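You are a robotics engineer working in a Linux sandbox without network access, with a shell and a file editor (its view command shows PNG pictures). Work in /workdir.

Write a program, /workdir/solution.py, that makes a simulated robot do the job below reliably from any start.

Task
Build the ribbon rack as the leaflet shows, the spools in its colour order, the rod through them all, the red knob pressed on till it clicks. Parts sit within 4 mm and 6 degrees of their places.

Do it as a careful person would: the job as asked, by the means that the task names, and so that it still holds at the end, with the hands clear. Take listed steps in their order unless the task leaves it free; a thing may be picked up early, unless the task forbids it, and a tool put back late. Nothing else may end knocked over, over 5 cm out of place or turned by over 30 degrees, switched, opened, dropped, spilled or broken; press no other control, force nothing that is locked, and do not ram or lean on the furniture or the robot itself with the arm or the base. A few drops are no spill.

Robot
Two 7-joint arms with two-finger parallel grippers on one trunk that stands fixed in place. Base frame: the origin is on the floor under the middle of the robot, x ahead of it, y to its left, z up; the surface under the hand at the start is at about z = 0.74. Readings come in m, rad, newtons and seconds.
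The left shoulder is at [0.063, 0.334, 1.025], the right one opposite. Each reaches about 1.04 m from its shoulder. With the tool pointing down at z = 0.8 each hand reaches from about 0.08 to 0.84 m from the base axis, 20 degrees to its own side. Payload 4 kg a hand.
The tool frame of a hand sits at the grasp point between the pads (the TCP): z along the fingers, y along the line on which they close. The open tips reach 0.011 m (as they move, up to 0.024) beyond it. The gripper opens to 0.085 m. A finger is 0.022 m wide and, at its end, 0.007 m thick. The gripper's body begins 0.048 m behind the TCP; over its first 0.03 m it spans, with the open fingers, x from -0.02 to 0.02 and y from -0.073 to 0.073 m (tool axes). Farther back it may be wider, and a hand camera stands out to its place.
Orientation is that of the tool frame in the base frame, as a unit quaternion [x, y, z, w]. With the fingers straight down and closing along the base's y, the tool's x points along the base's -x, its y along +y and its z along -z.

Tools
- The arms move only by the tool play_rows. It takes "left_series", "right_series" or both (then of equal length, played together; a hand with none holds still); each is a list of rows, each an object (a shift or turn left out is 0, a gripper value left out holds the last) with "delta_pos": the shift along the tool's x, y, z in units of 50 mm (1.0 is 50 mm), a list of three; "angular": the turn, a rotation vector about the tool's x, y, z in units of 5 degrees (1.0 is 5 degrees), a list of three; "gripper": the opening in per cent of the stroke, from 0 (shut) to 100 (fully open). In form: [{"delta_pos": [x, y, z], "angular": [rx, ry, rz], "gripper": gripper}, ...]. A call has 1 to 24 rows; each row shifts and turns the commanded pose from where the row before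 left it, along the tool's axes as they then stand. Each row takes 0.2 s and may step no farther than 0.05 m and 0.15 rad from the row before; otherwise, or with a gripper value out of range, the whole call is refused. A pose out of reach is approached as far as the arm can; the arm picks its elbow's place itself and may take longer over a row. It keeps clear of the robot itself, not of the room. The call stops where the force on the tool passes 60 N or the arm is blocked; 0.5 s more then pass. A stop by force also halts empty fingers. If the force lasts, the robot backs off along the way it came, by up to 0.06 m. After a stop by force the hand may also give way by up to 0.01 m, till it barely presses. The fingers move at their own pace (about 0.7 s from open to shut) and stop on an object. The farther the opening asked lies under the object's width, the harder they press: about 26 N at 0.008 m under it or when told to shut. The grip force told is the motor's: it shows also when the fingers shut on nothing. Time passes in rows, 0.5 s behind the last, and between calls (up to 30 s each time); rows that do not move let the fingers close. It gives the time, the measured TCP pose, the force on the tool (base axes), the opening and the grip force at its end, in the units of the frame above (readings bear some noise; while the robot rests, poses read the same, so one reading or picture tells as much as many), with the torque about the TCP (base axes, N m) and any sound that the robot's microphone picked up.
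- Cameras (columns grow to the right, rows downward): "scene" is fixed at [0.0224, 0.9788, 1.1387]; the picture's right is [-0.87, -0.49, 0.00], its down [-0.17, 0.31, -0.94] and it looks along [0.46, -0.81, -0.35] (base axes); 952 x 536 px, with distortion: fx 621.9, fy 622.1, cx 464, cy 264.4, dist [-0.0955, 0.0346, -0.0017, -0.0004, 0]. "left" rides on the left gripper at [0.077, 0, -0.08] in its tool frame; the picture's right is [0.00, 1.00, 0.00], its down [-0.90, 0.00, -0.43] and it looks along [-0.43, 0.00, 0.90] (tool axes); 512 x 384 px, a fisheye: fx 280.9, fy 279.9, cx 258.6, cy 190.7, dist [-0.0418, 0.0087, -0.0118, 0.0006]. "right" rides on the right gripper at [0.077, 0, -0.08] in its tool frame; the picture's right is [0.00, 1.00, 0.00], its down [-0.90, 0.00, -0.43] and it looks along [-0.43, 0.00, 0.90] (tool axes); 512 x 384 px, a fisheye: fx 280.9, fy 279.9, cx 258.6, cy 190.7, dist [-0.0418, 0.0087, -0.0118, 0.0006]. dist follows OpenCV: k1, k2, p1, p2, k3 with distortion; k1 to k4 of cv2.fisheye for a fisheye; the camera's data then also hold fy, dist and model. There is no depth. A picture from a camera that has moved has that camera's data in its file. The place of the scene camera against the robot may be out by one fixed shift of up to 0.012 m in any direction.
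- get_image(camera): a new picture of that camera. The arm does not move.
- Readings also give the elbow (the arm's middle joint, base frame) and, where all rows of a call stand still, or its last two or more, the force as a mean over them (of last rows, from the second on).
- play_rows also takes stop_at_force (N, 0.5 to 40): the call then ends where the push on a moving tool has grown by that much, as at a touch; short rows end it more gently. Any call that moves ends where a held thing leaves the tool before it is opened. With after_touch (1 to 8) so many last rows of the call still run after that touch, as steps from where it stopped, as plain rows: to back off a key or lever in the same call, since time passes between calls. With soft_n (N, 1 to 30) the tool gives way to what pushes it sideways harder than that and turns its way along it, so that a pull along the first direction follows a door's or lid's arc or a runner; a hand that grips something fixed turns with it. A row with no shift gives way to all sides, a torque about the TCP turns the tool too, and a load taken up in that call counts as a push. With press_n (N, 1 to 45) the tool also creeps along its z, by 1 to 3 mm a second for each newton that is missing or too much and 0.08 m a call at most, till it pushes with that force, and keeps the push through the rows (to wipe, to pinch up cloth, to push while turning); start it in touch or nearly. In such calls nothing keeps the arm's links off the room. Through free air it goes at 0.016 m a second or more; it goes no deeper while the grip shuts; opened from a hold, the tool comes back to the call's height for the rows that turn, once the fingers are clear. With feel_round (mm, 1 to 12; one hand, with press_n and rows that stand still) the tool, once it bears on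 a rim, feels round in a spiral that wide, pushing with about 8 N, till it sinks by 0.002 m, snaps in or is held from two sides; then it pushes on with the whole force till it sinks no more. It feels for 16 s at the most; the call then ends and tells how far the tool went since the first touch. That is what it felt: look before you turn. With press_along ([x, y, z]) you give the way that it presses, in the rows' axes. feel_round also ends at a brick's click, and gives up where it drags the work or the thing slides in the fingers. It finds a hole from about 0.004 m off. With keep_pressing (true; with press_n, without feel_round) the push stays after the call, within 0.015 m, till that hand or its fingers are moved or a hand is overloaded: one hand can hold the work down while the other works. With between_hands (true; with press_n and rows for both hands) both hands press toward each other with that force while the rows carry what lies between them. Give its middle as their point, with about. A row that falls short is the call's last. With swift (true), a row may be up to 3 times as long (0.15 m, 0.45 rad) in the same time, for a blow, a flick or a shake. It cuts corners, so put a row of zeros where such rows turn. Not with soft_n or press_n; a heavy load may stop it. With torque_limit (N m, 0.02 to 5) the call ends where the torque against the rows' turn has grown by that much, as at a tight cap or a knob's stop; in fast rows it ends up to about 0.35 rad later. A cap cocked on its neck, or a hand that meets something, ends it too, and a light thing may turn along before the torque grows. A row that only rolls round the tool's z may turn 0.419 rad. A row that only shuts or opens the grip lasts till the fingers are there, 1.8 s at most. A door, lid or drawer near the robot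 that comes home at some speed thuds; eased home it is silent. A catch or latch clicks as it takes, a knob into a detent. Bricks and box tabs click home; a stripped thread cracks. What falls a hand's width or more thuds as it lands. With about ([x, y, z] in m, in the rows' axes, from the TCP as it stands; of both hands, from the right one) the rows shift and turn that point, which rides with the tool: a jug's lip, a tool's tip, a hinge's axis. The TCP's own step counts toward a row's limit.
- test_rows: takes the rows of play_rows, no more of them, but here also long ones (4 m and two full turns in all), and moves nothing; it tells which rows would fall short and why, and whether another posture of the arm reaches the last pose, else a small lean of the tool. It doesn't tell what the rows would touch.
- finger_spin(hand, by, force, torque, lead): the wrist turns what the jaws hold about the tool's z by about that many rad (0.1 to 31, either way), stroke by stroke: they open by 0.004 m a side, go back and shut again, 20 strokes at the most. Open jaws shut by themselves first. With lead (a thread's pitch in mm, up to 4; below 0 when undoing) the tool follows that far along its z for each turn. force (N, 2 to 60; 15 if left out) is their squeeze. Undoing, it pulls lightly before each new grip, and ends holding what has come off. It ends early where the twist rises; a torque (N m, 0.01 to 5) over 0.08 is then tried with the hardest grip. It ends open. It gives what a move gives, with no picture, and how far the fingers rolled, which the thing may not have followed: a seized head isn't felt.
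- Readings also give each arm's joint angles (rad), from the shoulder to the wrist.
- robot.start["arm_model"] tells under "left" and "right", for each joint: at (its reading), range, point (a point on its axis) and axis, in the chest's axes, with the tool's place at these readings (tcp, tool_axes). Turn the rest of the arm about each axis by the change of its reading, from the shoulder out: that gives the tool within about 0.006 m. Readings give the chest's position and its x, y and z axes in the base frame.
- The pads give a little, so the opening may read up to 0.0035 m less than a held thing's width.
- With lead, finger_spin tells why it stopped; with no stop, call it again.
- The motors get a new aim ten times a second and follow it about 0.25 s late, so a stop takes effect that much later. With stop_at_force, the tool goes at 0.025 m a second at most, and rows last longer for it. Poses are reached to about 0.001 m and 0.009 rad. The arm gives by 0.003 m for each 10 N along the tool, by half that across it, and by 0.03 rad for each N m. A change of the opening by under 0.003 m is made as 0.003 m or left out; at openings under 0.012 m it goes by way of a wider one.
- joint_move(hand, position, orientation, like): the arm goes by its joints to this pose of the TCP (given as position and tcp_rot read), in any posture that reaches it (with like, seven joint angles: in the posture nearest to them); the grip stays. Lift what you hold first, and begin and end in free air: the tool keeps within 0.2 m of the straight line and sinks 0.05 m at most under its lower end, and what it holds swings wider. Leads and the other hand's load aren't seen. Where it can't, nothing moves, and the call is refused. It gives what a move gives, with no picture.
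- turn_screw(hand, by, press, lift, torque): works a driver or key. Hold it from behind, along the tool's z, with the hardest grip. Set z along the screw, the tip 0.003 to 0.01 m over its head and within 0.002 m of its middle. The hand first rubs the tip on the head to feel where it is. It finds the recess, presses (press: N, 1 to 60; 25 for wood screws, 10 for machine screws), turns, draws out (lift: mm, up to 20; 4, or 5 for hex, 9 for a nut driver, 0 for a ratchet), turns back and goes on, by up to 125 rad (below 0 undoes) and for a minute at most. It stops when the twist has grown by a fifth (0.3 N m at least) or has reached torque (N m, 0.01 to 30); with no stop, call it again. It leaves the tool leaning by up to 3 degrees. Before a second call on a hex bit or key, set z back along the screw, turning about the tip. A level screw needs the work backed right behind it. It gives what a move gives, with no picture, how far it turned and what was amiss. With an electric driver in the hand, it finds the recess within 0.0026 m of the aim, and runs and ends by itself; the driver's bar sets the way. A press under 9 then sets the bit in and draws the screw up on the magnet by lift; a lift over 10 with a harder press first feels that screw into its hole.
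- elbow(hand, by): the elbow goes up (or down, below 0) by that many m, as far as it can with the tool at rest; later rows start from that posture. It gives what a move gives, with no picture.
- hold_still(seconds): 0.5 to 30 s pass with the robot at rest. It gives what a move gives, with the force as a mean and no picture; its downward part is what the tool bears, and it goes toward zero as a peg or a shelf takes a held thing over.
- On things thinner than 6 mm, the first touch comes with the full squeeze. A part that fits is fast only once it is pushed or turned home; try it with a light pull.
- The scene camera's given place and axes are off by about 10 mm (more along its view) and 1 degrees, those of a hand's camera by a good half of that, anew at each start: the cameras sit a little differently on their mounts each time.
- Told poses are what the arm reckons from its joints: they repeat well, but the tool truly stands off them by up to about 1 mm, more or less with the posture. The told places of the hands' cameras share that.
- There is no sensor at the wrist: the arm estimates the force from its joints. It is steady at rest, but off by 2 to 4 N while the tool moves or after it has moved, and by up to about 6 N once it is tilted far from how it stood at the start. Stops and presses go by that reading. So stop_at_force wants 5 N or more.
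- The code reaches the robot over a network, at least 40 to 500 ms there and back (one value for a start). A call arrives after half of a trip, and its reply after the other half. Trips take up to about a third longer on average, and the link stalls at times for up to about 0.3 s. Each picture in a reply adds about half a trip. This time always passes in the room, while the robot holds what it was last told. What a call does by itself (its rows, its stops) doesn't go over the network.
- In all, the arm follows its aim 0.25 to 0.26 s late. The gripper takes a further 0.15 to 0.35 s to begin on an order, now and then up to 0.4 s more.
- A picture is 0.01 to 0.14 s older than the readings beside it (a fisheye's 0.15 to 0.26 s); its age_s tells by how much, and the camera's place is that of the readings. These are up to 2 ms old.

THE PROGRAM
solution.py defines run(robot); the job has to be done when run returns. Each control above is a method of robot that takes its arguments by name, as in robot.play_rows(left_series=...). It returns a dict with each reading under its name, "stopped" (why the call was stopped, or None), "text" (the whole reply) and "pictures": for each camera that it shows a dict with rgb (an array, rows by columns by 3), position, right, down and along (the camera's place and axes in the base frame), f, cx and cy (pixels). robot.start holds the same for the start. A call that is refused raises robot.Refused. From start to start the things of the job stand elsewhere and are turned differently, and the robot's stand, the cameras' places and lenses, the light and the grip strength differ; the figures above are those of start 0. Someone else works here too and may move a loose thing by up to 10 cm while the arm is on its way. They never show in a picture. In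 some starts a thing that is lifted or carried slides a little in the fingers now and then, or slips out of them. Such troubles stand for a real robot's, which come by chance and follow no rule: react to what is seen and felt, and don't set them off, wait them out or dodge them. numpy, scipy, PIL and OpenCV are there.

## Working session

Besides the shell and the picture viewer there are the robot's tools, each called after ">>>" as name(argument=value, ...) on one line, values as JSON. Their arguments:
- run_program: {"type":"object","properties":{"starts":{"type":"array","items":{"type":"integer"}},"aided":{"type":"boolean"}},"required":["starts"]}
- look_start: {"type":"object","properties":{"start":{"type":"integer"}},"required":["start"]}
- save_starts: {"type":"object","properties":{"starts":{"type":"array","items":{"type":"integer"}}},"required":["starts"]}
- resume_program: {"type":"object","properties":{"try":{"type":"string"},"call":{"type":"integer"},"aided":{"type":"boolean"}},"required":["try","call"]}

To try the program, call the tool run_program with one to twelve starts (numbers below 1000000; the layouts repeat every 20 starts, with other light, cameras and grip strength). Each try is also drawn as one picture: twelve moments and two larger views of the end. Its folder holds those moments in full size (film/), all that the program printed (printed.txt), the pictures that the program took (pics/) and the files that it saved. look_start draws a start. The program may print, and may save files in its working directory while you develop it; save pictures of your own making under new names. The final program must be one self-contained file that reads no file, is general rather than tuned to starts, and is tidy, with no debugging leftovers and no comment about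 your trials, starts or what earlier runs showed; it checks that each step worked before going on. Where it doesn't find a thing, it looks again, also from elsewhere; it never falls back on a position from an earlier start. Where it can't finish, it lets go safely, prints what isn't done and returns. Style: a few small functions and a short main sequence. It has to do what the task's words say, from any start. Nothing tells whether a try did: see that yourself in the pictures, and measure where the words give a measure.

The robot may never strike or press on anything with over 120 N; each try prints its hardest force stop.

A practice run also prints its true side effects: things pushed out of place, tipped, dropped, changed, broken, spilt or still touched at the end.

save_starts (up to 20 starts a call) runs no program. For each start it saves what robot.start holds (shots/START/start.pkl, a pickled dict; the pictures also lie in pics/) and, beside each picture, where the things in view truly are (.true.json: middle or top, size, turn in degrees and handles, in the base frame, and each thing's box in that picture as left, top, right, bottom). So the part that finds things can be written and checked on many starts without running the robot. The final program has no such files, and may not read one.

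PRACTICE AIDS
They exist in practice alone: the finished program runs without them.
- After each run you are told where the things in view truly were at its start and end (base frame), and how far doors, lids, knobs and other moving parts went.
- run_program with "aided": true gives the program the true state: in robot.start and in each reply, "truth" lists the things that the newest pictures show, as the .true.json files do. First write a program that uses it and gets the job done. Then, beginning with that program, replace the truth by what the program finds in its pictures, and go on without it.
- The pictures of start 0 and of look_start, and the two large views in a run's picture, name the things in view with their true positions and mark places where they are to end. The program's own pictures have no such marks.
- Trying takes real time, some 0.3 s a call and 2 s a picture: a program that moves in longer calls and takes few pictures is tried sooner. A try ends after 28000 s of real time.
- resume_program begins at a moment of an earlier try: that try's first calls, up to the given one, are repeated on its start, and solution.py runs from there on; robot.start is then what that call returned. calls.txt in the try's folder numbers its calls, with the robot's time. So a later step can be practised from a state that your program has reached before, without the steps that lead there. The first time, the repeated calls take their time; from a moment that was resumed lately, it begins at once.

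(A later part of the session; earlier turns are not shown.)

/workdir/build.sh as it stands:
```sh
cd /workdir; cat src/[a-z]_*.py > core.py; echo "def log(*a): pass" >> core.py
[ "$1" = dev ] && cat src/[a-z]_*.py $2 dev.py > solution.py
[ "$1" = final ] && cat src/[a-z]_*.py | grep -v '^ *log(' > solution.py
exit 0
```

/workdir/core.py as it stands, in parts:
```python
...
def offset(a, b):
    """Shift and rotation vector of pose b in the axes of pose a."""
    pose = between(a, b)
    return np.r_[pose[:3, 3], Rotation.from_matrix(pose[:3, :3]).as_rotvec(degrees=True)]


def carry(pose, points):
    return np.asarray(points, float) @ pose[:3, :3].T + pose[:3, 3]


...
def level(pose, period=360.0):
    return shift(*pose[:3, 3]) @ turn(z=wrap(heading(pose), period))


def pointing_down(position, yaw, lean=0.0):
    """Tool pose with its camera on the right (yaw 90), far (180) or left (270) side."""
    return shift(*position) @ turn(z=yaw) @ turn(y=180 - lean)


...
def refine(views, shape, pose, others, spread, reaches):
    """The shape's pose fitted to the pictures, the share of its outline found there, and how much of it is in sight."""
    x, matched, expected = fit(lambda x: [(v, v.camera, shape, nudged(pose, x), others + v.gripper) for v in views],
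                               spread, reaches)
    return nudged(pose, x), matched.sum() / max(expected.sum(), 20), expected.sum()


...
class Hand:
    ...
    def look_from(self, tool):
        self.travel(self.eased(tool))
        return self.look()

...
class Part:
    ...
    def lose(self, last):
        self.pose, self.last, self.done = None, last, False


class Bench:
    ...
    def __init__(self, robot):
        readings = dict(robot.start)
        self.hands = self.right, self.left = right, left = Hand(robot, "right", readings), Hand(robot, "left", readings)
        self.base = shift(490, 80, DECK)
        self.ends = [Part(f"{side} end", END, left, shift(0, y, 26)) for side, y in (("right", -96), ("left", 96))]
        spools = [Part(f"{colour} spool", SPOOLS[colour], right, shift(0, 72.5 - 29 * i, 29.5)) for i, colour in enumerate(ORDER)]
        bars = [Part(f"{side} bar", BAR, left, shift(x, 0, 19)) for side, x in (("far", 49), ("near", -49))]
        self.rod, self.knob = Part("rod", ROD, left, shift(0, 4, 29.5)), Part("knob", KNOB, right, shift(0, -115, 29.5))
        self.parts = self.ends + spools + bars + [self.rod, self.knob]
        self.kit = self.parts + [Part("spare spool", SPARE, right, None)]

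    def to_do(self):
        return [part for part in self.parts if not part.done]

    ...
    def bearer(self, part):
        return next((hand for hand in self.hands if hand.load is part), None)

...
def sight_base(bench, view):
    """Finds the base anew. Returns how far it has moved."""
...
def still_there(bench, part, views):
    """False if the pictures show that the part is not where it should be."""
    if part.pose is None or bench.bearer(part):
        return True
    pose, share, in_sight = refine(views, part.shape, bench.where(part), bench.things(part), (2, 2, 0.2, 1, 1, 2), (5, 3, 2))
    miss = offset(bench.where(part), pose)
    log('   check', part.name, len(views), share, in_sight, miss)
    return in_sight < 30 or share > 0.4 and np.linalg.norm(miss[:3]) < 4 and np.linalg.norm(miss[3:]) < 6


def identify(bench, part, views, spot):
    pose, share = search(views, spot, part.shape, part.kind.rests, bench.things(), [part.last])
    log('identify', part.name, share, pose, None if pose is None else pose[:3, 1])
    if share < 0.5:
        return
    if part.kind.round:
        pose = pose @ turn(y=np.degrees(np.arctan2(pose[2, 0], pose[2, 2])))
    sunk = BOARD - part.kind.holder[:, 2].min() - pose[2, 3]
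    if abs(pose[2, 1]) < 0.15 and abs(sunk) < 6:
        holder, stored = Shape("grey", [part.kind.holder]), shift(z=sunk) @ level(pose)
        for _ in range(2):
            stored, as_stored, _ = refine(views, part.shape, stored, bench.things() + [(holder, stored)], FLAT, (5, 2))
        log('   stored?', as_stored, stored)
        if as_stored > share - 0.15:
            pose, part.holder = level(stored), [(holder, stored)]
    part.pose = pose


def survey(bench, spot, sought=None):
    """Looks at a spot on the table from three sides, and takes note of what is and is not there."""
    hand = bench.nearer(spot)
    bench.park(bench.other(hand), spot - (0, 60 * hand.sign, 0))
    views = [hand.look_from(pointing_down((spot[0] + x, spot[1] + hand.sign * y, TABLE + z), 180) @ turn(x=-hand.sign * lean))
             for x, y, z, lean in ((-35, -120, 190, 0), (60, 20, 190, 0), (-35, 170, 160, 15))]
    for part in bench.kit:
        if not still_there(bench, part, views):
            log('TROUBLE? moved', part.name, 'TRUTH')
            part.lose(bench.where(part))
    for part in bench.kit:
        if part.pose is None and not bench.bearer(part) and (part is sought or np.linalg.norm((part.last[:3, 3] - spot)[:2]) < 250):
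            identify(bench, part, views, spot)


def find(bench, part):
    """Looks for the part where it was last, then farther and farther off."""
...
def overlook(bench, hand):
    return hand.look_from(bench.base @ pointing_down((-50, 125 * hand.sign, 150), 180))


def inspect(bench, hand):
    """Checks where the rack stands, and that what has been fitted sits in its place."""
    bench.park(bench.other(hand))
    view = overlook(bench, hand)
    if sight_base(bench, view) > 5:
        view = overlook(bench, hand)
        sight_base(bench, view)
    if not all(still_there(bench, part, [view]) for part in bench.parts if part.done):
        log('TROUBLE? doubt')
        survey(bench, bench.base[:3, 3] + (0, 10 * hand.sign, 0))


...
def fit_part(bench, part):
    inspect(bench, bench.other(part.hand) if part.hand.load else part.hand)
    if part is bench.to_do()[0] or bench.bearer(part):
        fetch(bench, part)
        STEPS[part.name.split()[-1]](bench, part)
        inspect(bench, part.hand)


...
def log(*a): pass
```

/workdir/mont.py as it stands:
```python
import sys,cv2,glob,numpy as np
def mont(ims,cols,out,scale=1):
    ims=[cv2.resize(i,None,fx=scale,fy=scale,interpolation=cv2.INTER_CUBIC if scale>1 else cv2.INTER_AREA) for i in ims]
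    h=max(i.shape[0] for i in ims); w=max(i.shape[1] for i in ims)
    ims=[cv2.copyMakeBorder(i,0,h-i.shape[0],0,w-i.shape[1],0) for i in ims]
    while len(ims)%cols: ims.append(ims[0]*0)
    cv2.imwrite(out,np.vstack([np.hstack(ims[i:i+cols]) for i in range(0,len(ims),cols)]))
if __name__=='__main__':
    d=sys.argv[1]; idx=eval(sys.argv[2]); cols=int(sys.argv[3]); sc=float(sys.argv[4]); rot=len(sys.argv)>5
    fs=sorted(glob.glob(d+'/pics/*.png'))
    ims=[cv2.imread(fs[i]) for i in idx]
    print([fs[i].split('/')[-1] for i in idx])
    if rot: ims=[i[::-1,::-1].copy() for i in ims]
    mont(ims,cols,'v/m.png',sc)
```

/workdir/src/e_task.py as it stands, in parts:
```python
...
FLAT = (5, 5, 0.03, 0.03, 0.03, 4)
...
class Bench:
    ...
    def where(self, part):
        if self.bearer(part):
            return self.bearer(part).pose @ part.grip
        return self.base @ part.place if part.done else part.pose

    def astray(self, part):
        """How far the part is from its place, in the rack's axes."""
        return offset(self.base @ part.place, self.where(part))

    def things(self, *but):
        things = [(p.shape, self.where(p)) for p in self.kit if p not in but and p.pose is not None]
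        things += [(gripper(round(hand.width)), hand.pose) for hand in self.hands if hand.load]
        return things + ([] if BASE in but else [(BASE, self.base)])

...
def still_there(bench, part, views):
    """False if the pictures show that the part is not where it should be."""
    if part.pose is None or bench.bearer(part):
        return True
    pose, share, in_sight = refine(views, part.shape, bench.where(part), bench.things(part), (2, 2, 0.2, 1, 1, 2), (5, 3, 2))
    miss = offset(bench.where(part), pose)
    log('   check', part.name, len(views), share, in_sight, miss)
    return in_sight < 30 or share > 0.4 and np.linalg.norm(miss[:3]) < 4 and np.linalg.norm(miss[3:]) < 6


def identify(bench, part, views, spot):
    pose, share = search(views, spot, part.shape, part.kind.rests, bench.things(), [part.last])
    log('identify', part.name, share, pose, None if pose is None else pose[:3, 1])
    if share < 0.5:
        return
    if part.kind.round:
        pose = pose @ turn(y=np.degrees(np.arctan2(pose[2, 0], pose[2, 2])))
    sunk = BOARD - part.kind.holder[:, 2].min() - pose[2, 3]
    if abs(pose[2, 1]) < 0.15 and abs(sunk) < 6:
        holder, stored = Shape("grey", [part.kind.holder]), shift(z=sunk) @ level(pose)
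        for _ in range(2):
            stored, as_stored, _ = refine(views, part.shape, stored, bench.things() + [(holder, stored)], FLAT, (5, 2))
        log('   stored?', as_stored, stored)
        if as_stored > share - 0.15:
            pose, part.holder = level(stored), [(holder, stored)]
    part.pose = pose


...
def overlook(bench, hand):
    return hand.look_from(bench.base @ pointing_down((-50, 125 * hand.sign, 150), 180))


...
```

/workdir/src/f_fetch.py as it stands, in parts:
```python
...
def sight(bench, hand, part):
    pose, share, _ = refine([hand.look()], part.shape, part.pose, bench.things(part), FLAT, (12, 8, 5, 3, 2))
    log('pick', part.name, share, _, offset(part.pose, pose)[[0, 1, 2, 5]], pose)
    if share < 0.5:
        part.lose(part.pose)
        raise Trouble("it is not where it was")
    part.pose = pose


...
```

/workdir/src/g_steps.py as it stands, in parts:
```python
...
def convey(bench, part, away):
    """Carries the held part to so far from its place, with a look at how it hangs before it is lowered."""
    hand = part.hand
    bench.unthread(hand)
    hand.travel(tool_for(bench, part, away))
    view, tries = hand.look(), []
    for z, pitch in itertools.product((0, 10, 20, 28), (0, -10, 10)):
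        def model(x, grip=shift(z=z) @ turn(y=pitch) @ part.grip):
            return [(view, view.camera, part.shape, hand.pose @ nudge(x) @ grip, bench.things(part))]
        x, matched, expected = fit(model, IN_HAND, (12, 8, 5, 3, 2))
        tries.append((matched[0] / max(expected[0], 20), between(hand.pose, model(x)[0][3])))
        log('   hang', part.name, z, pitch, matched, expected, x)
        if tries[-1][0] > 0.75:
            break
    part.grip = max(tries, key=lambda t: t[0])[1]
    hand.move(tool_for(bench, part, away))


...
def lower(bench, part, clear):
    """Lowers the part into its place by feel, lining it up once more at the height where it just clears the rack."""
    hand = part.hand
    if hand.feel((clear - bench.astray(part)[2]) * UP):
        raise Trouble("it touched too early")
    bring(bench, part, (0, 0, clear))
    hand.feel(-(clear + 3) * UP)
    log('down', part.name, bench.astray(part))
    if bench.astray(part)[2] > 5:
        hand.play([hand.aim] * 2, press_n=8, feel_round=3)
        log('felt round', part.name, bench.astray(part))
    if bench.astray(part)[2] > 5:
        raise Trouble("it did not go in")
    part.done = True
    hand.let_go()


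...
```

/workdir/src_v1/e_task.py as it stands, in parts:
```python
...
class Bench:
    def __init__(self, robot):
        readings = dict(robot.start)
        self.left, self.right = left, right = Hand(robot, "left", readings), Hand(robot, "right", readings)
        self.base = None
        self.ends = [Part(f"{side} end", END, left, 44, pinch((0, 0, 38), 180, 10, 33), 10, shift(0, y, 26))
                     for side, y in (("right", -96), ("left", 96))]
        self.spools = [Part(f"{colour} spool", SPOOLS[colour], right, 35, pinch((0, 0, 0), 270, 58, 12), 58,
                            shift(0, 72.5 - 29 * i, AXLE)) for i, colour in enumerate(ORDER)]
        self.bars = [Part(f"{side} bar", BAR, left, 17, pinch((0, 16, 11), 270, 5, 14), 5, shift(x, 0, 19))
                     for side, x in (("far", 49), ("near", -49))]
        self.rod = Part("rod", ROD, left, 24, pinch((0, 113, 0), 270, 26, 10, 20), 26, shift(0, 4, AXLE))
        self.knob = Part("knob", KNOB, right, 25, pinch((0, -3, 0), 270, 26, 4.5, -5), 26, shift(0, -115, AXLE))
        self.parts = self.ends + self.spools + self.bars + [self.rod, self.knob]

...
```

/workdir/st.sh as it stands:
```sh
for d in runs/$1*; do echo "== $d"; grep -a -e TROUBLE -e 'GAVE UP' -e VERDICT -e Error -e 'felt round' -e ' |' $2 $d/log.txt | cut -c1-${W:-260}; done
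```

```bash
cd /workdir && cat dbg.py; grep -a -v -e hang -e cand -e check runs/016_start12/log.txt | cut -c1-170 | tail -75
```

```text
from core import *
import pickle
from mont import mont
np.set_printoptions(precision=2,suppress=True,linewidth=170)
def draw(view,items,camera=None,scale=3,crop=None,others=()):
    camera=view.camera if camera is None else camera
    im=cv2.resize(np.clip(view.rgb[...,::-1],0,255).astype(np.uint8),None,fx=scale,fy=scale,interpolation=cv2.INTER_CUBIC)
    for shape,pose in items:
        P,px,n,cs=outline(view,camera,shape,pose,[o for o in others if o[0] is not shape])
        for u,v in px: cv2.circle(im,(int(round((u+.5)*scale-.5)),int(round((v+.5)*scale-.5))),1,(0,255,0),-1)
    if crop: im=im[crop[1]*scale:crop[3]*scale,crop[0]*scale:crop[2]*scale]
    return im
def toolpose(l,h):
    T=shift(*np.array(l[h+'_position'])*1000);T[:3,:3]=Rotation.from_quat(l[h+'_tcp_rot']).as_matrix();return T
def mk(shot,c=np.eye(4)):
    h,r,l=shot; return View(r['pictures'][h],c,toolpose(l,h),l[h+'_grip_width']*1000)
def rect(view,pose,axes,ur,vr,w=0.0,s=6,grid=10):
    """picture laid on a plane of the pose's frame; axes e.g. (1,2): u along y, v along z"""
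    u,v=np.meshgrid(np.arange(ur[0],ur[1],1/s),np.arange(vr[1],vr[0],-1/s))
    P=np.zeros(u.shape+(3,))+w; P[...,axes[0]]=u; P[...,axes[1]]=v
    im=cv2.remap(view.rgb,*view.pixels(carry(pose,P)).astype(np.float32).transpose(2,0,1),cv2.INTER_CUBIC)
    im=np.ascontiguousarray(np.clip(255*(im.clip(0,255)/255)**0.7,0,255).astype(np.uint8)[...,::-1])
    for a in range(int(np.ceil(ur[0]/grid))*grid,ur[1],grid):
        for b in range(int(np.ceil(vr[0]/grid))*grid,vr[1],grid): cv2.circle(im,(int((a-ur[0])*s),int((vr[1]-b)*s)),1,(255,255,0),-1)
        cv2.putText(im,str(a),(int((a-ur[0])*s)-8,12),0,0.4,(0,0,255),1)
    for b in range(int(np.ceil(vr[0]/grid))*grid,vr[1],grid): cv2.putText(im,str(b),(0,int((vr[1]-b)*s)+4),0,0.4,(0,0,255),1)
    return im
def load(run):
    import glob
    return pickle.load(open(glob.glob('runs/%s'%run)[0]+'/shots.pkl','rb'))
def show(v,shape,pose,others=(),scale=5,reach=3,pad=12):
    P,px,n,cs=outline(v,v.camera,shape,pose,list(others)+v.gripper)
    im=cv2.resize(np.clip(255*(v.rgb[...,::-1]/255)**0.7,0,255).astype(np.uint8),None,fx=scale,fy=scale,interpolation=cv2.INTER_CUBIC)
    if len(P):
        w,g=find_edges(v,px,n,cs,reach)
        for (u,w_),c in [(p,(0,255,0)) for p in px]+[(p,(0,0,255)) for p in (px+w[:,None]*n)[g]]:
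            cv2.circle(im,(int(round((u+.5)*scale-.5)),int(round((w_+.5)*scale-.5))),1,c,-1)
    q=v.pixels(carry(pose,shape.corners)); lo=np.clip(q.min(0)-pad,0,[490,360]).astype(int)*scale; hi=np.maximum(q.max(0)+pad,20).astype(int)*scale
    return im[lo[1]:hi[1],lo[0]:hi[0]]
def corr(run):
    import re
    out={}
    for l in open('runs/%s/log.txt'%run):
        m=re.search(r'calib (\w+) \[([^\]]*)\]',l)
        if m: out[m.group(1)]=nudge([float(a) for a in m.group(2).split()])
    return out
def entries(run,pat):
    import re
    for l in open('runs/%s/log.txt'%run):
        if pat in l:
            m=re.search(r'<([-\d.]+) ([-\d.]+) ([-\d.]+) h([-\d.]+)>',l); a=[float(x) for x in m.groups()] if m else [0]*4
            yield int(l.split()[1][1:]),shift(*a[:3])@turn(z=a[3]),l
class Run:
    def __init__(s,run): s.S=load(run); s.C=corr(run); s.run=run
    def v(s,i): return mk(s.S[i],s.C.get(s.S[i][0],np.eye(4)))
    def e(s,pat): return list(entries(s.run,pat))
    def truth(s,i): return s.S[i][1].get('truth')
#308 p76 felt round blue spool [0.49 -0.14 -0.29 0.42 -0.44 0.21]
#313 p77 base 1.00 127 [-0.75 -0.01 -0.02] <468.4 136.6 754.0 h11.54>{ribbon ra [469, 136, 754] y-78.0 t0}
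#314 p78 base 1.00 129 [0.49 -0.01 -0.11] <468.9 136.7 754.0 h11.44>{ribbon ra [469, 136, 754] y-78.0 t0}
#314 p78 grasp purple spool -9.01 right True 16 [-0 -0 0] -74.76 [0 0 1.86]
#316 p79 pick purple spool 0.92 114 [1.5 0.56 0 -0.89] <499.5 -144.4 775.0 h14.35>{purple ri [500, -147, 775] y-166.0 t90}
#318 p80 pick purple spool 0.94 132 [0.07 -1.57 0 -0.41] <499.9 -145.9 775.0 h13.94>{purple ri [500, -147, 775] y-166.0 t90}
#321 p80 gripped right 57.60 [-0.12 -0.05 0.56 -0.07 -0.1 -0.6]
#326 p82 measure purple spool [0.14 -0.18 0.25 0.01 -0.16 0.1] [0.45 2.03 0.03] [90 96 37 0] [147 96 48 0] [0.36 0.35 -0.24 -0.36 0.02 0.39]
#332 p82 down purple spool [0.66 -0.13 -0.7 -0.14 -0.13 -0.22]
#337 p83 base 1.00 127 [-0.58 -0.01 0.08] <468.3 136.6 754.0 h11.52>{ribbon ra [469, 136, 754] y-78.0 t0}
#340 p84 base 1.00 131 [0.94 -2.81 0.21] <469.8 134.0 754.0 h11.73>{ribbon ra [469, 136, 754] y-78.0 t0}
#340 p84 TROUBLE? doubt
#347 p87 TROUBLE? moved near bar |
#347 p87 grasp far bar -6.25 left True 16 [-0 0 0] -90.70 [0 16 20.99]
#350 p88 pick far bar 0.96 408 [0.71 0.47 0 0.34] <432.8 432.9 757.0 h-0.36>{guide bar [432, 431, 757] y-91.0 t0}
#352 p89 pick far bar 0.84 290 [-0.38 -0.44 0 -0.5] <432.5 432.4 757.0 h-0.86>{guide bar [432, 431, 757] y-91.0 t0}
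#356 p89 gripped left 4.80 [0.07 0.09 -1.31 -0 -0.16 -0.54]
#363 p92 measure far bar [-0.99 0.19 1.28 0.06 -6.25 0.36] [-0.27 2.09 -0.49] [120 112 146 2 25 26 14 37] [161 133 152 6 31 54 16 61] [-0.35 0.07 1.31 -0.55 0.01 0.34]
#370 p92 down far bar [0.56 -0.28 -0.09 0.21 -0.14 0.11]
#376 p93 base 1.00 131 [-0.66 0.42 0.49] <468.8 136.4 754.0 h11.74>{ribbon ra [469, 136, 754] y-78.0 t0}
#377 p94 base 1.00 130 [0.46 -1.34 0.01] <469.5 135.2 754.0 h11.75>{ribbon ra [469, 136, 754] y-78.0 t0}
#383 p97 identify near bar 0.62 <390.3 429.7 766.4 h-0.74>{guide bar [388, 432, 757] y-91.0 t0} [0.01 1 0]
#383 p97 grasp near bar 4.24 left True 16 [0.33 10.19 -0] -90.73 [0 16 20.99]
#385 p98 pick near bar 0.77 408 [-2.48 2.75 -0.46 -0.15] <387.9 432.5 766.4 h-0.89>{guide bar [388, 432, 757] y-91.0 t0}
#387 p99 pick near bar 0.79 408 [-0.21 0.02 -0.04 0.17] <387.6 432.5 766.4 h-0.72>{guide bar [388, 432, 757] y-91.0 t0}
#390 p99 gripped left 5.20 [-0.18 0.54 -0.1 0.2 -0.25 0.13]
#397 p102 measure near bar [-0.48 -0.21 6.89 -0.13 -5.44 0.35] [0.58 1.82 -0.36] [141 183 94 136 6 35 11 31] [190 194 94 136 8 44 20 48] [-0.25 -0.33 9.94 0.18 0.26 0.25]
#406 p102 down near bar [0.51 -0.55 10.65 -0.09 -0.18 -0.18]
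#407 p102 felt round near bar [2.12 -3.61 -2.02 -0.17 -0.26 0.71]
#413 p103 base 1.00 73 [1.41 -2.43 0.64] <471.9 134.9 754.0 h12.02>{ribbon ra [472, 136, 754] y-78.0 t0}
#415 p104 base 0.99 70 [0.27 0.3 0.08] <472.1 135.3 754.0 h12.10>{ribbon ra [472, 136, 754] y-78.0 t0}
#415 p104 grasp rod 32.26 left True 16 [-20 0.26 0] -90.76 [0 117.62 12.7]
#418 p105 pick rod 1.00 250 [-2.14 -0.89 -0 -0.16] <337.2 433.0 764.0 h-0.92>{spool rod [337, 432, 764] y179.0 t90}
#420 p106 pick rod 1.00 247 [-0.56 0.27 -0 0.1] <336.7 433.3 764.0 h-0.83>{spool rod [337, 432, 764] y179.0 t90}
#425 p106 gripped left 26.00 [0.21 -0.19 0.03 -0.09 -0.28 -0.15]
#434 p110 measure rod [4.93 0.37 -8.13 -0.03 1.74 0.13] [0.09 0.98 -0.07] [53 78 195 0 8 27 0 41 8 5 49 58] [55 94 196 0 8 27 41 55 39 18 76 80] [-0.7 -0.68 -0.77 0.04 0.
#438 p111 base 0.99 69 [0.37 -0 -0.2] <472.6 136.3 754.0 h11.83>{ribbon ra [472, 136, 754] y-78.0 t0}
#439 p111 rod False [-0.61 203.95 -0.08 -0.26 0.03 0.06]
#440 p112 base 1.00 65 [-0.71 -0 0.24] <471.9 136.2 754.0 h12.07>{ribbon ra [472, 136, 754] y-78.0 t0}
#441 p112 rod False [1.35 179.13 -0.56 -0.17 0.1 -0.19]
#442 p113 base 1.00 68 [0 0 -0.03] <471.9 136.2 754.0 h12.04>{ribbon ra [472, 136, 754] y-78.0 t0}
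#443 p113 rod False [1.13 150.32 0.54 -0.17 0.1 -0.16]
#444 p114 base 1.00 68 [0.05 0 0] <471.9 136.2 754.0 h12.04>{ribbon ra [472, 136, 754] y-78.0 t0}
#445 p114 rod False [0.93 120.3 -0.06 -0.17 0.1 -0.16]
#446 p115 base 1.00 67 [-0.05 0 -0.01] <471.9 136.2 754.0 h12.03>{ribbon ra [472, 136, 754] y-78.0 t0}
#447 p115 rod False [0.77 89.96 -0.28 -0.26 0.03 -0.14]
#448 p116 base 1.00 67 [-0.02 0 0.05] <471.9 136.2 754.0 h12.08>{ribbon ra [472, 136, 754] y-78.0 t0}
#449 p116 rod False [0.74 60.19 0.34 -0.42 0.05 -0.19]
#450 p117 base 1.00 67 [0.05 0 0.03] <471.9 136.2 754.0 h12.11>{ribbon ra [472, 136, 754] y-78.0 t0}
#451 p117 rod False [0.69 34.67 0.49 -0.34 0.14 -0.15]
#452 p118 base 1.00 67 [-0.06 0 -0.03] <471.9 136.2 754.0 h12.08>{ribbon ra [472, 136, 754] y-78.0 t0}
#453 p118 rod False [1.05 13.54 0.04 -0.17 0.1 -0.2]
#454 p119 base 1.00 68 [0.1 0 -0.05] <472.0 136.2 754.0 h12.03>{ribbon ra [472, 136, 754] y-78.0 t0}
#455 p119 rod False [0.6 0.7 0.48 -0.24 0.19 -0.16]
#456 p120 base 0.99 67 [-0.06 0 -0] <471.9 136.2 754.0 h12.03>{ribbon ra [472, 136, 754] y-78.0 t0}
#462 p121 base 1.00 70 [0.28 -1.1 0.07] <472.4 135.2 754.0 h12.10>{ribbon ra [472, 136, 754] y-78.0 t0}
#465 p122 base 0.99 69 [0.75 -0 -0.2] <473.2 135.3 754.0 h11.90>{ribbon ra [472, 136, 754] y-78.0 t0}
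#467 p123 bore 12.00 0.48 <332.1 -158.7 765.0 h13.43>{red end k [332, -158, 765] y85.0 t90} [-0.23 0.97 0]
#467 p123 grasp knob 0.81 right True 16 [4.81 1.38 -0] -73.98 [-0 -4.66 18.94]
#469 p124 pick knob 0.90 69 [2.3 -0.82 -0 -1.66] <331.8 -157.2 765.0 h14.35>{red end k [332, -158, 765] y85.0 t90}
#471 p125 pick knob 1.00 71 [-0.14 -0.69 -0 -0.92] <331.9 -157.9 765.0 h13.43>{red end k [332, -158, 765] y85.0 t90}
#475 p125 gripped right 26.00 [-0.4 -0.25 -0.39 -0.16 0.12 -0.73]
#485 p126 gripped left 25.20 [-0.67 -0.51 0.36 0.16 0.07 -0.03]
#486 p127 measure knob [-0.67 -0.02 0.43 0 0.63 0.08] [-1 0.9 0.07] [49 4 47 0] [49 5 56 0] [0.01 0.31 1.03 -2.79 -0.01 0.09]
#508 p127 pressed True 16.55 [1.27 0.07 -0.53 -1.14 0.15 -0.62] <497.2 24.0 783.0 h11.36>{red end k [497, 24, 784] y-87.0 t87}
#510 p127    pull 14.42 -0.89 0.30
#512 p127    pull 12.59 -1.66 -0.60
#514 p127    pull 9.15 -2.20 -0.90
#516 p127    pull 4.77 -1.97 -1.00
#518 p127    pull 1.18 -1.99 -1.00
#520 p127    pull -3.80 -2.26 -1.30
#522 p127    pull -7.77 -2.03 -1.10
#532 p128 base 0.99 68 [0.29 0 -0.02] <472.4 136.3 754.0 h11.96>{ribbon ra [473, 134, 754] y-78.0 t0}
#532 p128 TROUBLE? doubt
#543 p133 VERDICT   799.60 ['snap507'] rac:1.5 gui:1.5 rac:0.9 gui:1.3 pin:2.0 ora:1.9 yel:1.6 gre:0.5 blu:1.9 pur:1.5 spo:1.2 red:1.4 |
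```

```bash
cd /workdir && python - <<'EOF'
import re
def sub(f,a,b):
    s=open(f).read(); assert s.count(a)==1,(f,a,s.count(a)); open(f,'w').write(s.replace(a,b))
g='src/g_steps.py'; e='src/e_task.py'; f='src/f_fetch.py'
sub(g,"tries.append((matched[0] / max(expected[0], 20), between","tries.append((matched[0] / max(expected[0], 20) + 0.2 * (not tries), between")
sub(g,"""    if bench.astray(part)[2] > 5:
        hand.play""","""    if bench.astray(part)[2] > 7.5:
        hand.play""")
sub(g,"""    if bench.astray(part)[2] > 5:
        raise""","""    if bench.astray(part)[2] > 7.5:
        raise""")
sub(e,"(-50, 125 * hand.sign, 150)","(-50, 95 * hand.sign, 150)")
sub(e,'''    pose, share, in_sight = refine(views, part.shape, bench.where(part), bench.things(part), (2, 2, 0.2, 1, 1, 2), (5, 3, 2))
    miss = offset(bench.where(part), pose)
    log('   check', part.name, len(views), share, in_sight, miss)
    return in_sight < 30 or share > 0.4 and np.linalg.norm(miss[:3]) < 4 and np.linalg.norm(miss[3:]) < 6
''','''    there, around = bench.where(part), bench.things(part) + part.holder
    _, share, in_sight = refine(views, part.shape, there, around, (1, 1, 0.3, 1, 1, 1), (3, 2))
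    beside, better, _ = refine(views, part.shape, there, around, (5,) * 6, (12, 8, 4, 2))
    way = np.linalg.norm(carry(beside, part.shape.middles) - carry(there, part.shape.middles), axis=1).max()
    log('   check', part.name, len(views), share, in_sight, better, way, offset(there, beside))
    return in_sight < 40 or share > 0.25 and (better < share + 0.08 or way < 6)
''')
sub(e,"abs(sunk) < 6:","abs(sunk) < 15:")
sub(e,"if as_stored > share - 0.15:","if as_stored > share - 0.1:")
sub(f,"part.pose, bench.things(part), FLAT, (12, 8, 5, 3, 2))","part.pose, bench.things(part) + part.holder, FLAT, (12, 8, 5, 3, 2))")
EOF
cat t10.py | head -30; grep -a 'stored?' -B1 runs/016_start12/log.txt | cut -c1-120 | head -40
```

```text
from dbg import *
import sys
# crops round the true place of a part in three views
def crops(run,i,key,size=70,scale=3):
    R=Run(run); out=[]
    for j in (i-2,i-1,i):
        v=R.v(j); c=[t for k in (i-2,i-1,i) for t in R.truth(k) if key in t['name']]
        t=min(c,key=lambda t:t['centre'][1]); u=v.pixels(np.array(t['centre'])*1000)
        im=np.clip(v.rgb[...,::-1],0,255).astype(np.uint8)
        im=cv2.getRectSubPix(im,(2*size,2*size),tuple(np.clip(u,0,[511,383]).astype(float)))
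        im=cv2.resize(im,None,fx=scale,fy=scale,interpolation=cv2.INTER_CUBIC); cv2.putText(im,'%s p%d'%(run[9:],j),(3,14),0,0.45,(0,0,255),1); out.append(im)
    return out
if __name__=='__main__':
    ims=[]
    for run,i,key in eval(sys.argv[1]): ims+=crops(('014' if run==1 else '015')+'_start%d'%run,i,key,int(sys.argv[2]),float(sys.argv[3]))
    mont(ims,6,'v/m.png',1)
#37 p15 identify right end 0.83 <524.5 480.9 785.0 h-0.66>{rack end [525, 480, 784] y-91.0 t0} [0.01 1 -0]
#37 p15    stored? 0.91 <524.5 481.2 784.0 h-0.53>{rack end [525, 480, 784] y-91.0 t0}
--
#37 p15 identify left end 0.83 <523.7 380.7 784.6 h179.09>{rack end [524, 380, 784] y-91.0 t0} [-0.02 -1 -0.01]
#37 p15    stored? 0.94 <523.6 380.7 784.0 h178.88>{rack end [524, 380, 784] y-91.0 t0}
--
#37 p15 identify far bar 0.90 <430.5 432.4 757.0 h-0.76>{guide bar [432, 431, 757] y-91.0 t0} [0.01 1 0]
#37 p15    stored? 0.96 <432.1 432.4 757.0 h-0.70>{guide bar [432, 431, 757] y-91.0 t0}
--
#37 p15 identify near bar 0.90 <385.8 433.2 757.5 h179.13>{guide bar [388, 432, 757] y-91.0 t0} [-0.02 -1 -0]
#37 p15    stored? 0.98 <388.0 433.2 757.0 h179.22>{guide bar [388, 432, 757] y-91.0 t0}
--
#37 p15 identify rod 0.85 <339.1 433.8 763.5 h-1.04>{spool rod [340, 433, 764] y-105.0 t90} [0.02 1 0.01]
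#37 p15    stored? 0.87 <339.4 433.9 764.0 h-0.76>{spool rod [340, 433, 764] y-105.0 t90}
--
#142 p40 identify pink spool 0.83 <401.3 -171.1 775.6 h14.68>{pink ribb [402, -171, 775] y-166.0 t90} [-0.25 0.97 0.01]
#142 p40    stored? 0.84 <401.1 -171.1 775.0 h14.52>{pink ribb [402, -171, 775] y-166.0 t90}
--
#142 p40 identify orange spool 0.69 <483.7 -87.7 776.2 h-165.74>{orange ri [484, -88, 775] y-166.0 t90} [0.25 -0.97 -0.0
#142 p40    stored? 0.68 <483.8 -88.2 775.0 h-165.88>{orange ri [484, -88, 775] y-166.0 t90}
--
#142 p40 identify yellow spool 0.89 <513.1 -204.6 776.1 h14.39>{yellow ri [514, -205, 775] y-166.0 t90} [-0.25 0.97 0.01
#142 p40    stored? 0.86 <513.0 -204.9 775.0 h14.38>{yellow ri [514, -205, 775] y-166.0 t90}
--
#142 p40 identify green spool 0.85 <387.2 -111.8 776.7 h14.28>{green rib [387, -113, 775] y-166.0 t90} [-0.25 0.97 0.01]
#142 p40    stored? 0.68 <386.7 -112.4 775.0 h14.42>{green rib [387, -113, 775] y-166.0 t90}
--
#142 p40 identify blue spool 0.85 <430.9 -286.6 777.2 h-165.88>{blue ribb [431, -287, 775] y-166.0 t90} [0.24 -0.97 -0]
#142 p40    stored? 0.73 <430.7 -286.5 775.0 h-166.38>{blue ribb [431, -287, 775] y-166.0 t90}
--
#142 p40 identify purple spool 0.74 <498.3 -145.9 776.7 h-165.68>{purple ri [499, -147, 775] y-166.0 t90} [0.25 -0.97 -0
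#142 p40    stored? 0.74 <498.2 -145.3 775.0 h-164.76>{purple ri [499, -147, 775] y-166.0 t90}
--
#142 p40 identify knob 0.83 <330.1 -157.4 766.3 h17.53>{red end k [331, -158, 765] y105.0 t90} [-0.3 0.95 -0.08]
#142 p40    stored? 0.79 <329.4 -157.0 765.0 h16.02>{red end k [331, -158, 765] y105.0 t90}
--
#142 p40 identify spare spool 0.75 <416.2 -228.4 776.2 h14.62>{white rib [417, -229, 775] y-166.0 t90} [-0.25 0.97 -0.02
#142 p40    stored? 0.75 <416.1 -228.2 775.0 h14.44>{white rib [417, -229, 775] y-166.0 t90}
--
#281 p72 identify blue spool 0.89 <328.7 137.1 771.2 h0.01>{blue ribb [328, 137, 769] y0.0 t90} [-0 1 -0]
```

```bash
cd /workdir && cat > ed.py <<'EOF'
def sub(f,a,b):
    s=open(f).read(); assert s.count(a)==1,(f,a,s.count(a)); open(f,'w').write(s.replace(a,b))
A,B,C,D,E,F,G=['src/%s.py'%n for n in 'a_geometry b_parts c_vision d_hand e_task f_fetch g_steps'.split()]
EOF
python - <<'EOF'
from ed import *
sub(E,"if as_stored > share - 0.1:","if as_stored > share - 0.15:")
sub(E,'''    view = overlook(bench, hand)
    if sight_base(bench, view) > 5:
        view = overlook(bench, hand)
        sight_base(bench, view)
    if not all(still_there(bench, part, [view]) for part in bench.parts if part.done):
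        log('TROUBLE? doubt')
        survey(bench, bench.base[:3, 3] + (0, 10 * hand.sign, 0))
''','''    for _ in range(2):
        views = [overlook(bench, hand)]
        if sight_base(bench, views[0]) < 5:
            break
    loose = [part for part in (bench.bars if bench.rod.done else bench.parts) if part.done]
    for x in (-70, 70):
        loose = [part for part in loose if not still_there(bench, part, views)]
        if not loose:
            return
        log('TROUBLE? doubt', [part.name for part in loose])
        views.append(hand.look_from(bench.base @ pointing_down((x, 0, 150), 270)))
    for part in loose:
        if not still_there(bench, part, views):
            log('TROUBLE? unseated', part.name, 'TRUTH')
            part.lose(bench.where(part))
''')
sub(E,'''        if not still_there(bench, part, views):
            log('TROUBLE? moved', part.name, 'TRUTH')''','''        if part.pose is not None and not part.done and not bench.bearer(part) and not still_there(bench, part, views):
            log('TROUBLE? moved', part.name, 'TRUTH')''')
sub(E,'''    if part.pose is None or bench.bearer(part):
        return True
    there,''','''    there,''')
sub(E,"        bars = [Part(","        self.bars = [Part(")
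sub(E,"spools + bars +","spools + self.bars +")
sub(E,'''            pose, part.holder = level(stored), [(holder, stored)]
    part.pose = pose
''','''            pose, part.holder = level(stored), [(holder, stored)]
    part.pose = pose
    if part in bench.parts[:-1]:
        misses = np.array([offset(bench.base @ part.place, pose @ twin) for twin in part.kind.twins])
        part.done = np.all(np.linalg.norm(misses.reshape(-1, 2, 3), axis=2) < (3.5, 5), axis=1).any()
''')
sub(G,'''    if part is bench.to_do()[0] or bench.bearer(part):
''','''    if part.pose is None and not bench.bearer(part):
        find(bench, part)
    if part in bench.to_do()[:1] or bench.bearer(part):
''')
EOF
sh build.sh dev; python -c "import core"
```

```text
(no output)
```

>>> run_program(starts=[3], aided=true)

```text
start 3: the program ran to its end; ended at 805 s after 491 calls; force stops 0; side effects: none; picture: runs/017_start3/film.png
truly, at the start (base frame, m): ribbon rack base middle [0.538, 0.176, 0.754], turned -89.0 degrees; rack end middle [0.572, 0.504, 0.784], turned -90.0 degrees; guide bar middle [0.48, 0.454, 0.757], turned -90.0 degrees; rack end middle [0.572, 0.404, 0.784], turned -90.0 degrees; guide bar middle [0.436, 0.454, 0.757], turned -90.0 degrees; pink ribbon spool middle [0.452, -0.13, 0.775], turned -165.0 degrees; orange ribbon spool middle [0.533, -0.046, 0.775], turned -165.0 degrees; yellow ribbon spool middle [0.564, -0.162, 0.775], turned -165.0 degrees; green ribbon spool middle [0.436, -0.072, 0.775], turned -165.0 degrees; blue ribbon spool middle [0.483, -0.246, 0.775], turned -165.0 degrees; purple ribbon spool middle [0.549, -0.104, 0.775], turned -165.0 degrees; spool rod middle [0.388, 0.454, 0.764], turned -104.0 degrees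; red end knob middle [0.381, -0.118, 0.765], turned 106.0 degrees; white ribbon spool middle [0.468, -0.188, 0.775], turned -165.0 degrees; ribbon spool board middle [0.488, -0.152, 0.75], turned -75.0 degrees; rack parts board middle [0.5, 0.454, 0.75], turned -90.0 degrees
truly, at the end (base frame, m): ribbon rack base middle [0.538, 0.175, 0.754], turned -89.0 degrees; rack end middle [0.539, 0.078, 0.78], turned -89.0 degrees; guide bar middle [0.587, 0.174, 0.773], turned -89.0 degrees; rack end middle [0.537, 0.271, 0.78], turned -89.0 degrees; guide bar middle [0.49, 0.174, 0.773], turned -89.0 degrees; pink ribbon spool middle [0.538, 0.248, 0.783], turned -179.0 degrees; orange ribbon spool middle [0.538, 0.219, 0.783], turned -179.0 degrees; yellow ribbon spool middle [0.539, 0.19, 0.783], turned -179.0 degrees; green ribbon spool middle [0.539, 0.161, 0.783], turned -179.0 degrees; blue ribbon spool middle [0.538, 0.132, 0.783], turned 1.0 degrees; purple ribbon spool middle [0.54, 0.101, 0.783], turned -179.0 degrees; spool rod middle [0.538, 0.179, 0.783], turned -179.0 degrees; red end knob middle [0.54, 0.06, 0.783], turned 2.0 degrees; white ribbon spool middle [0.467, -0.188, 0.775], turned 15.0 degrees; ribbon spool board middle [0.489, -0.151, 0.75], turned -75.0 degrees; rack parts board middle [0.497, 0.454, 0.75], turned -90.0 degrees
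```

```bash
cd /workdir; W=200 sh st.sh 017; grep -a -e ' down' -e ' base' runs/017_start3/log.txt | cut -c1-140 | head -50
```

```text
== runs/017_start3
#195 p51 TROUBLE? doubt ['yellow spool']
#255 p64 TROUBLE? doubt ['yellow spool']
#285 p71 TROUBLE? doubt ['purple spool']
#290 p73 TROUBLE? doubt ['orange spool']
#321 p80 TROUBLE? doubt ['orange spool']
#325 p82 TROUBLE? doubt ['orange spool']
#361 p89 TROUBLE? doubt ['orange spool']
#365 p91 TROUBLE? doubt ['orange spool']
#491 p118 VERDICT   804.40 ['snap464'] rac:1.2 gui:1.9 rac:0.7 gui:1.0 pin:1.5 ora:1.0 yel:1.4 gre:1.0 blu:1.0 pur:1.8 spo:0.7 red:0.7 |
#29 p12 base 1.00 230 [0.14 -0.2 0.05] <537.4 176.3 754.0 h0.88>{ribbon ra [538, 176, 754] y-89.0 t0}
#54 p21 base 1.00 208 [-0.07 0.04 -0.12] <537.0 176.6 754.0 h0.89>{ribbon ra [538, 176, 754] y-89.0 t0}
#58 p21 down right end [-0.14 -0.28 1.25 0.07 -0.47 0.28]
#63 p22 base 1.00 179 [0.19 -0.73 0.02] <537.2 175.9 754.0 h0.91>{ribbon ra [538, 176, 754] y-89.0 t0}
#64 p23 base 1.00 179 [-0.08 0.17 -0.01] <537.1 176.0 754.0 h0.90>{ribbon ra [538, 176, 754] y-89.0 t0}
#87 p29 base 1.00 165 [-0.2 -0.28 -0] <537.1 176.0 754.0 h0.98>{ribbon ra [538, 176, 754] y-89.0 t0}
#99 p29 down left end [0.46 0.54 1.04 0.04 0.26 0.14]
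#103 p30 base 0.99 172 [-0.11 0.29 -0.04] <537.0 176.3 754.0 h0.94>{ribbon ra [538, 176, 754] y-89.0 t0}
#106 p31 base 0.98 171 [0.93 0.63 0.1] <537.9 176.9 754.0 h1.05>{ribbon ra [538, 176, 754] y-89.0 t0}
#132 p38 down pink spool [0.11 -0.05 -2.1 0.12 -0.28 0.09]
#137 p39 base 0.98 171 [-0.07 0.13 -0.14] <537.9 177.1 754.0 h0.91>{ribbon ra [538, 176, 754] y-89.0 t0}
#138 p40 base 0.98 170 [-0 0.36 0.11] <537.8 177.4 754.0 h1.02>{ribbon ra [538, 176, 754] y-89.0 t0}
#158 p44 down orange spool [0.47 -0.22 -0.94 0.25 -0.18 0.27]
#163 p45 base 0.98 172 [-0.05 -0.47 0.14] <537.8 177.0 754.0 h1.16>{ribbon ra [538, 176, 754] y-89.0 t0}
#164 p46 base 0.98 171 [-0.16 0.69 -0.15] <537.6 177.7 754.0 h1.01>{ribbon ra [538, 176, 754] y-89.0 t0}
#190 p50 down yellow spool [0.34 0.39 -0.72 0.09 -0.41 0.17]
#195 p51 base 0.98 172 [0.42 -0.37 -0.01] <538.1 177.3 754.0 h1.00>{ribbon ra [538, 177, 754] y-89.0 t0}
#199 p53 base 0.98 170 [-0.18 0.77 0.15] <537.9 178.1 754.0 h1.15>{ribbon ra [538, 177, 754] y-89.0 t0}
#223 p57 down green spool [-0.36 -0.09 -0.25 0.31 -0.4 0.03]
#228 p58 base 0.98 170 [-0.46 -0.1 -0.03] <537.4 178.0 754.0 h1.12>{ribbon ra [538, 177, 754] y-89.0 t0}
#229 p59 base 0.98 172 [0.39 -0.05 -0.13] <537.8 177.9 754.0 h0.99>{ribbon ra [538, 177, 754] y-89.0 t0}
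#250 p63 down blue spool [0.21 -0.53 -0.66 0.33 -0.41 0.04]
#255 p64 base 0.98 171 [-0.17 0.12 -0.1] <537.6 178.0 754.0 h0.89>{ribbon ra [538, 177, 754] y-89.0 t0}
#259 p66 base 0.98 170 [0.09 0.07 0.18] <537.7 178.1 754.0 h1.08>{ribbon ra [538, 177, 754] y-89.0 t0}
#280 p70 down purple spool [0.04 0.17 -0.75 0.32 -0.48 -0.14]
#285 p71 base 0.98 171 [0.09 0.31 0] <537.8 178.4 754.0 h1.08>{ribbon ra [538, 178, 754] y-89.0 t0}
#290 p73 base 1.00 169 [-0.62 -0.43 -0.05] <537.2 178.0 754.0 h1.02>{ribbon ra [538, 178, 754] y-89.0 t0}
#315 p79 down far bar [0.73 -0.09 0.56 0.4 -0.04 0.06]
#321 p80 base 1.00 172 [0.23 -0.14 0.08] <537.4 177.6 754.0 h1.11>{ribbon ra [538, 178, 754] y-89.0 t0}
#325 p82 base 0.99 173 [0.02 0.28 -0.06] <537.4 177.9 754.0 h1.05>{ribbon ra [538, 178, 754] y-89.0 t0}
#355 p88 down near bar [0.57 0.61 1.17 0.19 -0.18 0.03]
#361 p89 base 1.00 107 [-0.39 -0.22 -0.14] <537.0 177.5 754.0 h0.83>{ribbon ra [539, 178, 754] y-89.0 t0}
#365 p91 base 0.99 113 [1.16 0.27 0.08] <538.1 177.8 754.0 h0.91>{ribbon ra [539, 178, 754] y-89.0 t0}
#393 p99 base 0.95 109 [0.31 -0.14 -0.22] <538.6 178.4 754.0 h0.61>{ribbon ra [539, 178, 754] y-89.0 t0}
#395 p100 base 0.95 106 [-0.32 0.22 0.35] <538.3 178.7 754.0 h0.96>{ribbon ra [539, 178, 754] y-89.0 t0}
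#397 p101 base 0.96 108 [0.14 -0.04 -0.09] <538.5 178.6 754.0 h0.88>{ribbon ra [539, 178, 754] y-89.0 t0}
#399 p102 base 0.96 107 [0.01 0.09 0.04] <538.5 178.7 754.0 h0.92>{ribbon ra [539, 178, 754] y-89.0 t0}
#401 p103 base 0.98 107 [-0.04 0.01 0.11] <538.4 178.7 754.0 h1.03>{ribbon ra [539, 178, 754] y-89.0 t0}
#403 p104 base 0.98 107 [-0.08 -0.08 0.05] <538.3 178.6 754.0 h1.08>{ribbon ra [539, 178, 754] y-89.0 t0}
#405 p105 base 0.97 107 [-0.05 0.01 -0] <538.3 178.6 754.0 h1.08>{ribbon ra [539, 178, 754] y-89.0 t0}
#407 p106 base 0.98 107 [-0.04 -0.04 0.06] <538.3 178.6 754.0 h1.14>{ribbon ra [539, 178, 754] y-89.0 t0}
#409 p107 base 0.86 109 [0.09 0.76 -0.31] <538.3 179.3 754.0 h0.83>{ribbon ra [539, 178, 754] y-89.0 t0}
#411 p108 base 0.83 103 [0.08 0.3 0.22] <538.4 179.6 754.0 h1.05>{ribbon ra [539, 178, 754] y-89.0 t0}
#417 p109 base 0.99 96 [-0.36 -1.65 -0.03] <538.1 178.0 754.0 h1.02>{ribbon ra [539, 178, 754] y-89.0 t0}
#420 p110 base 0.96 105 [0.57 1.31 -0.03] <538.6 179.3 754.0 h0.98>{ribbon ra [539, 178, 754] y-89.0 t0}
#488 p116 base 0.91 99 [-0.17 -1.96 -0.05] <538.3 175.8 754.0 h0.75>{ribbon ra [538, 175, 754] y-89.0 t0}
```

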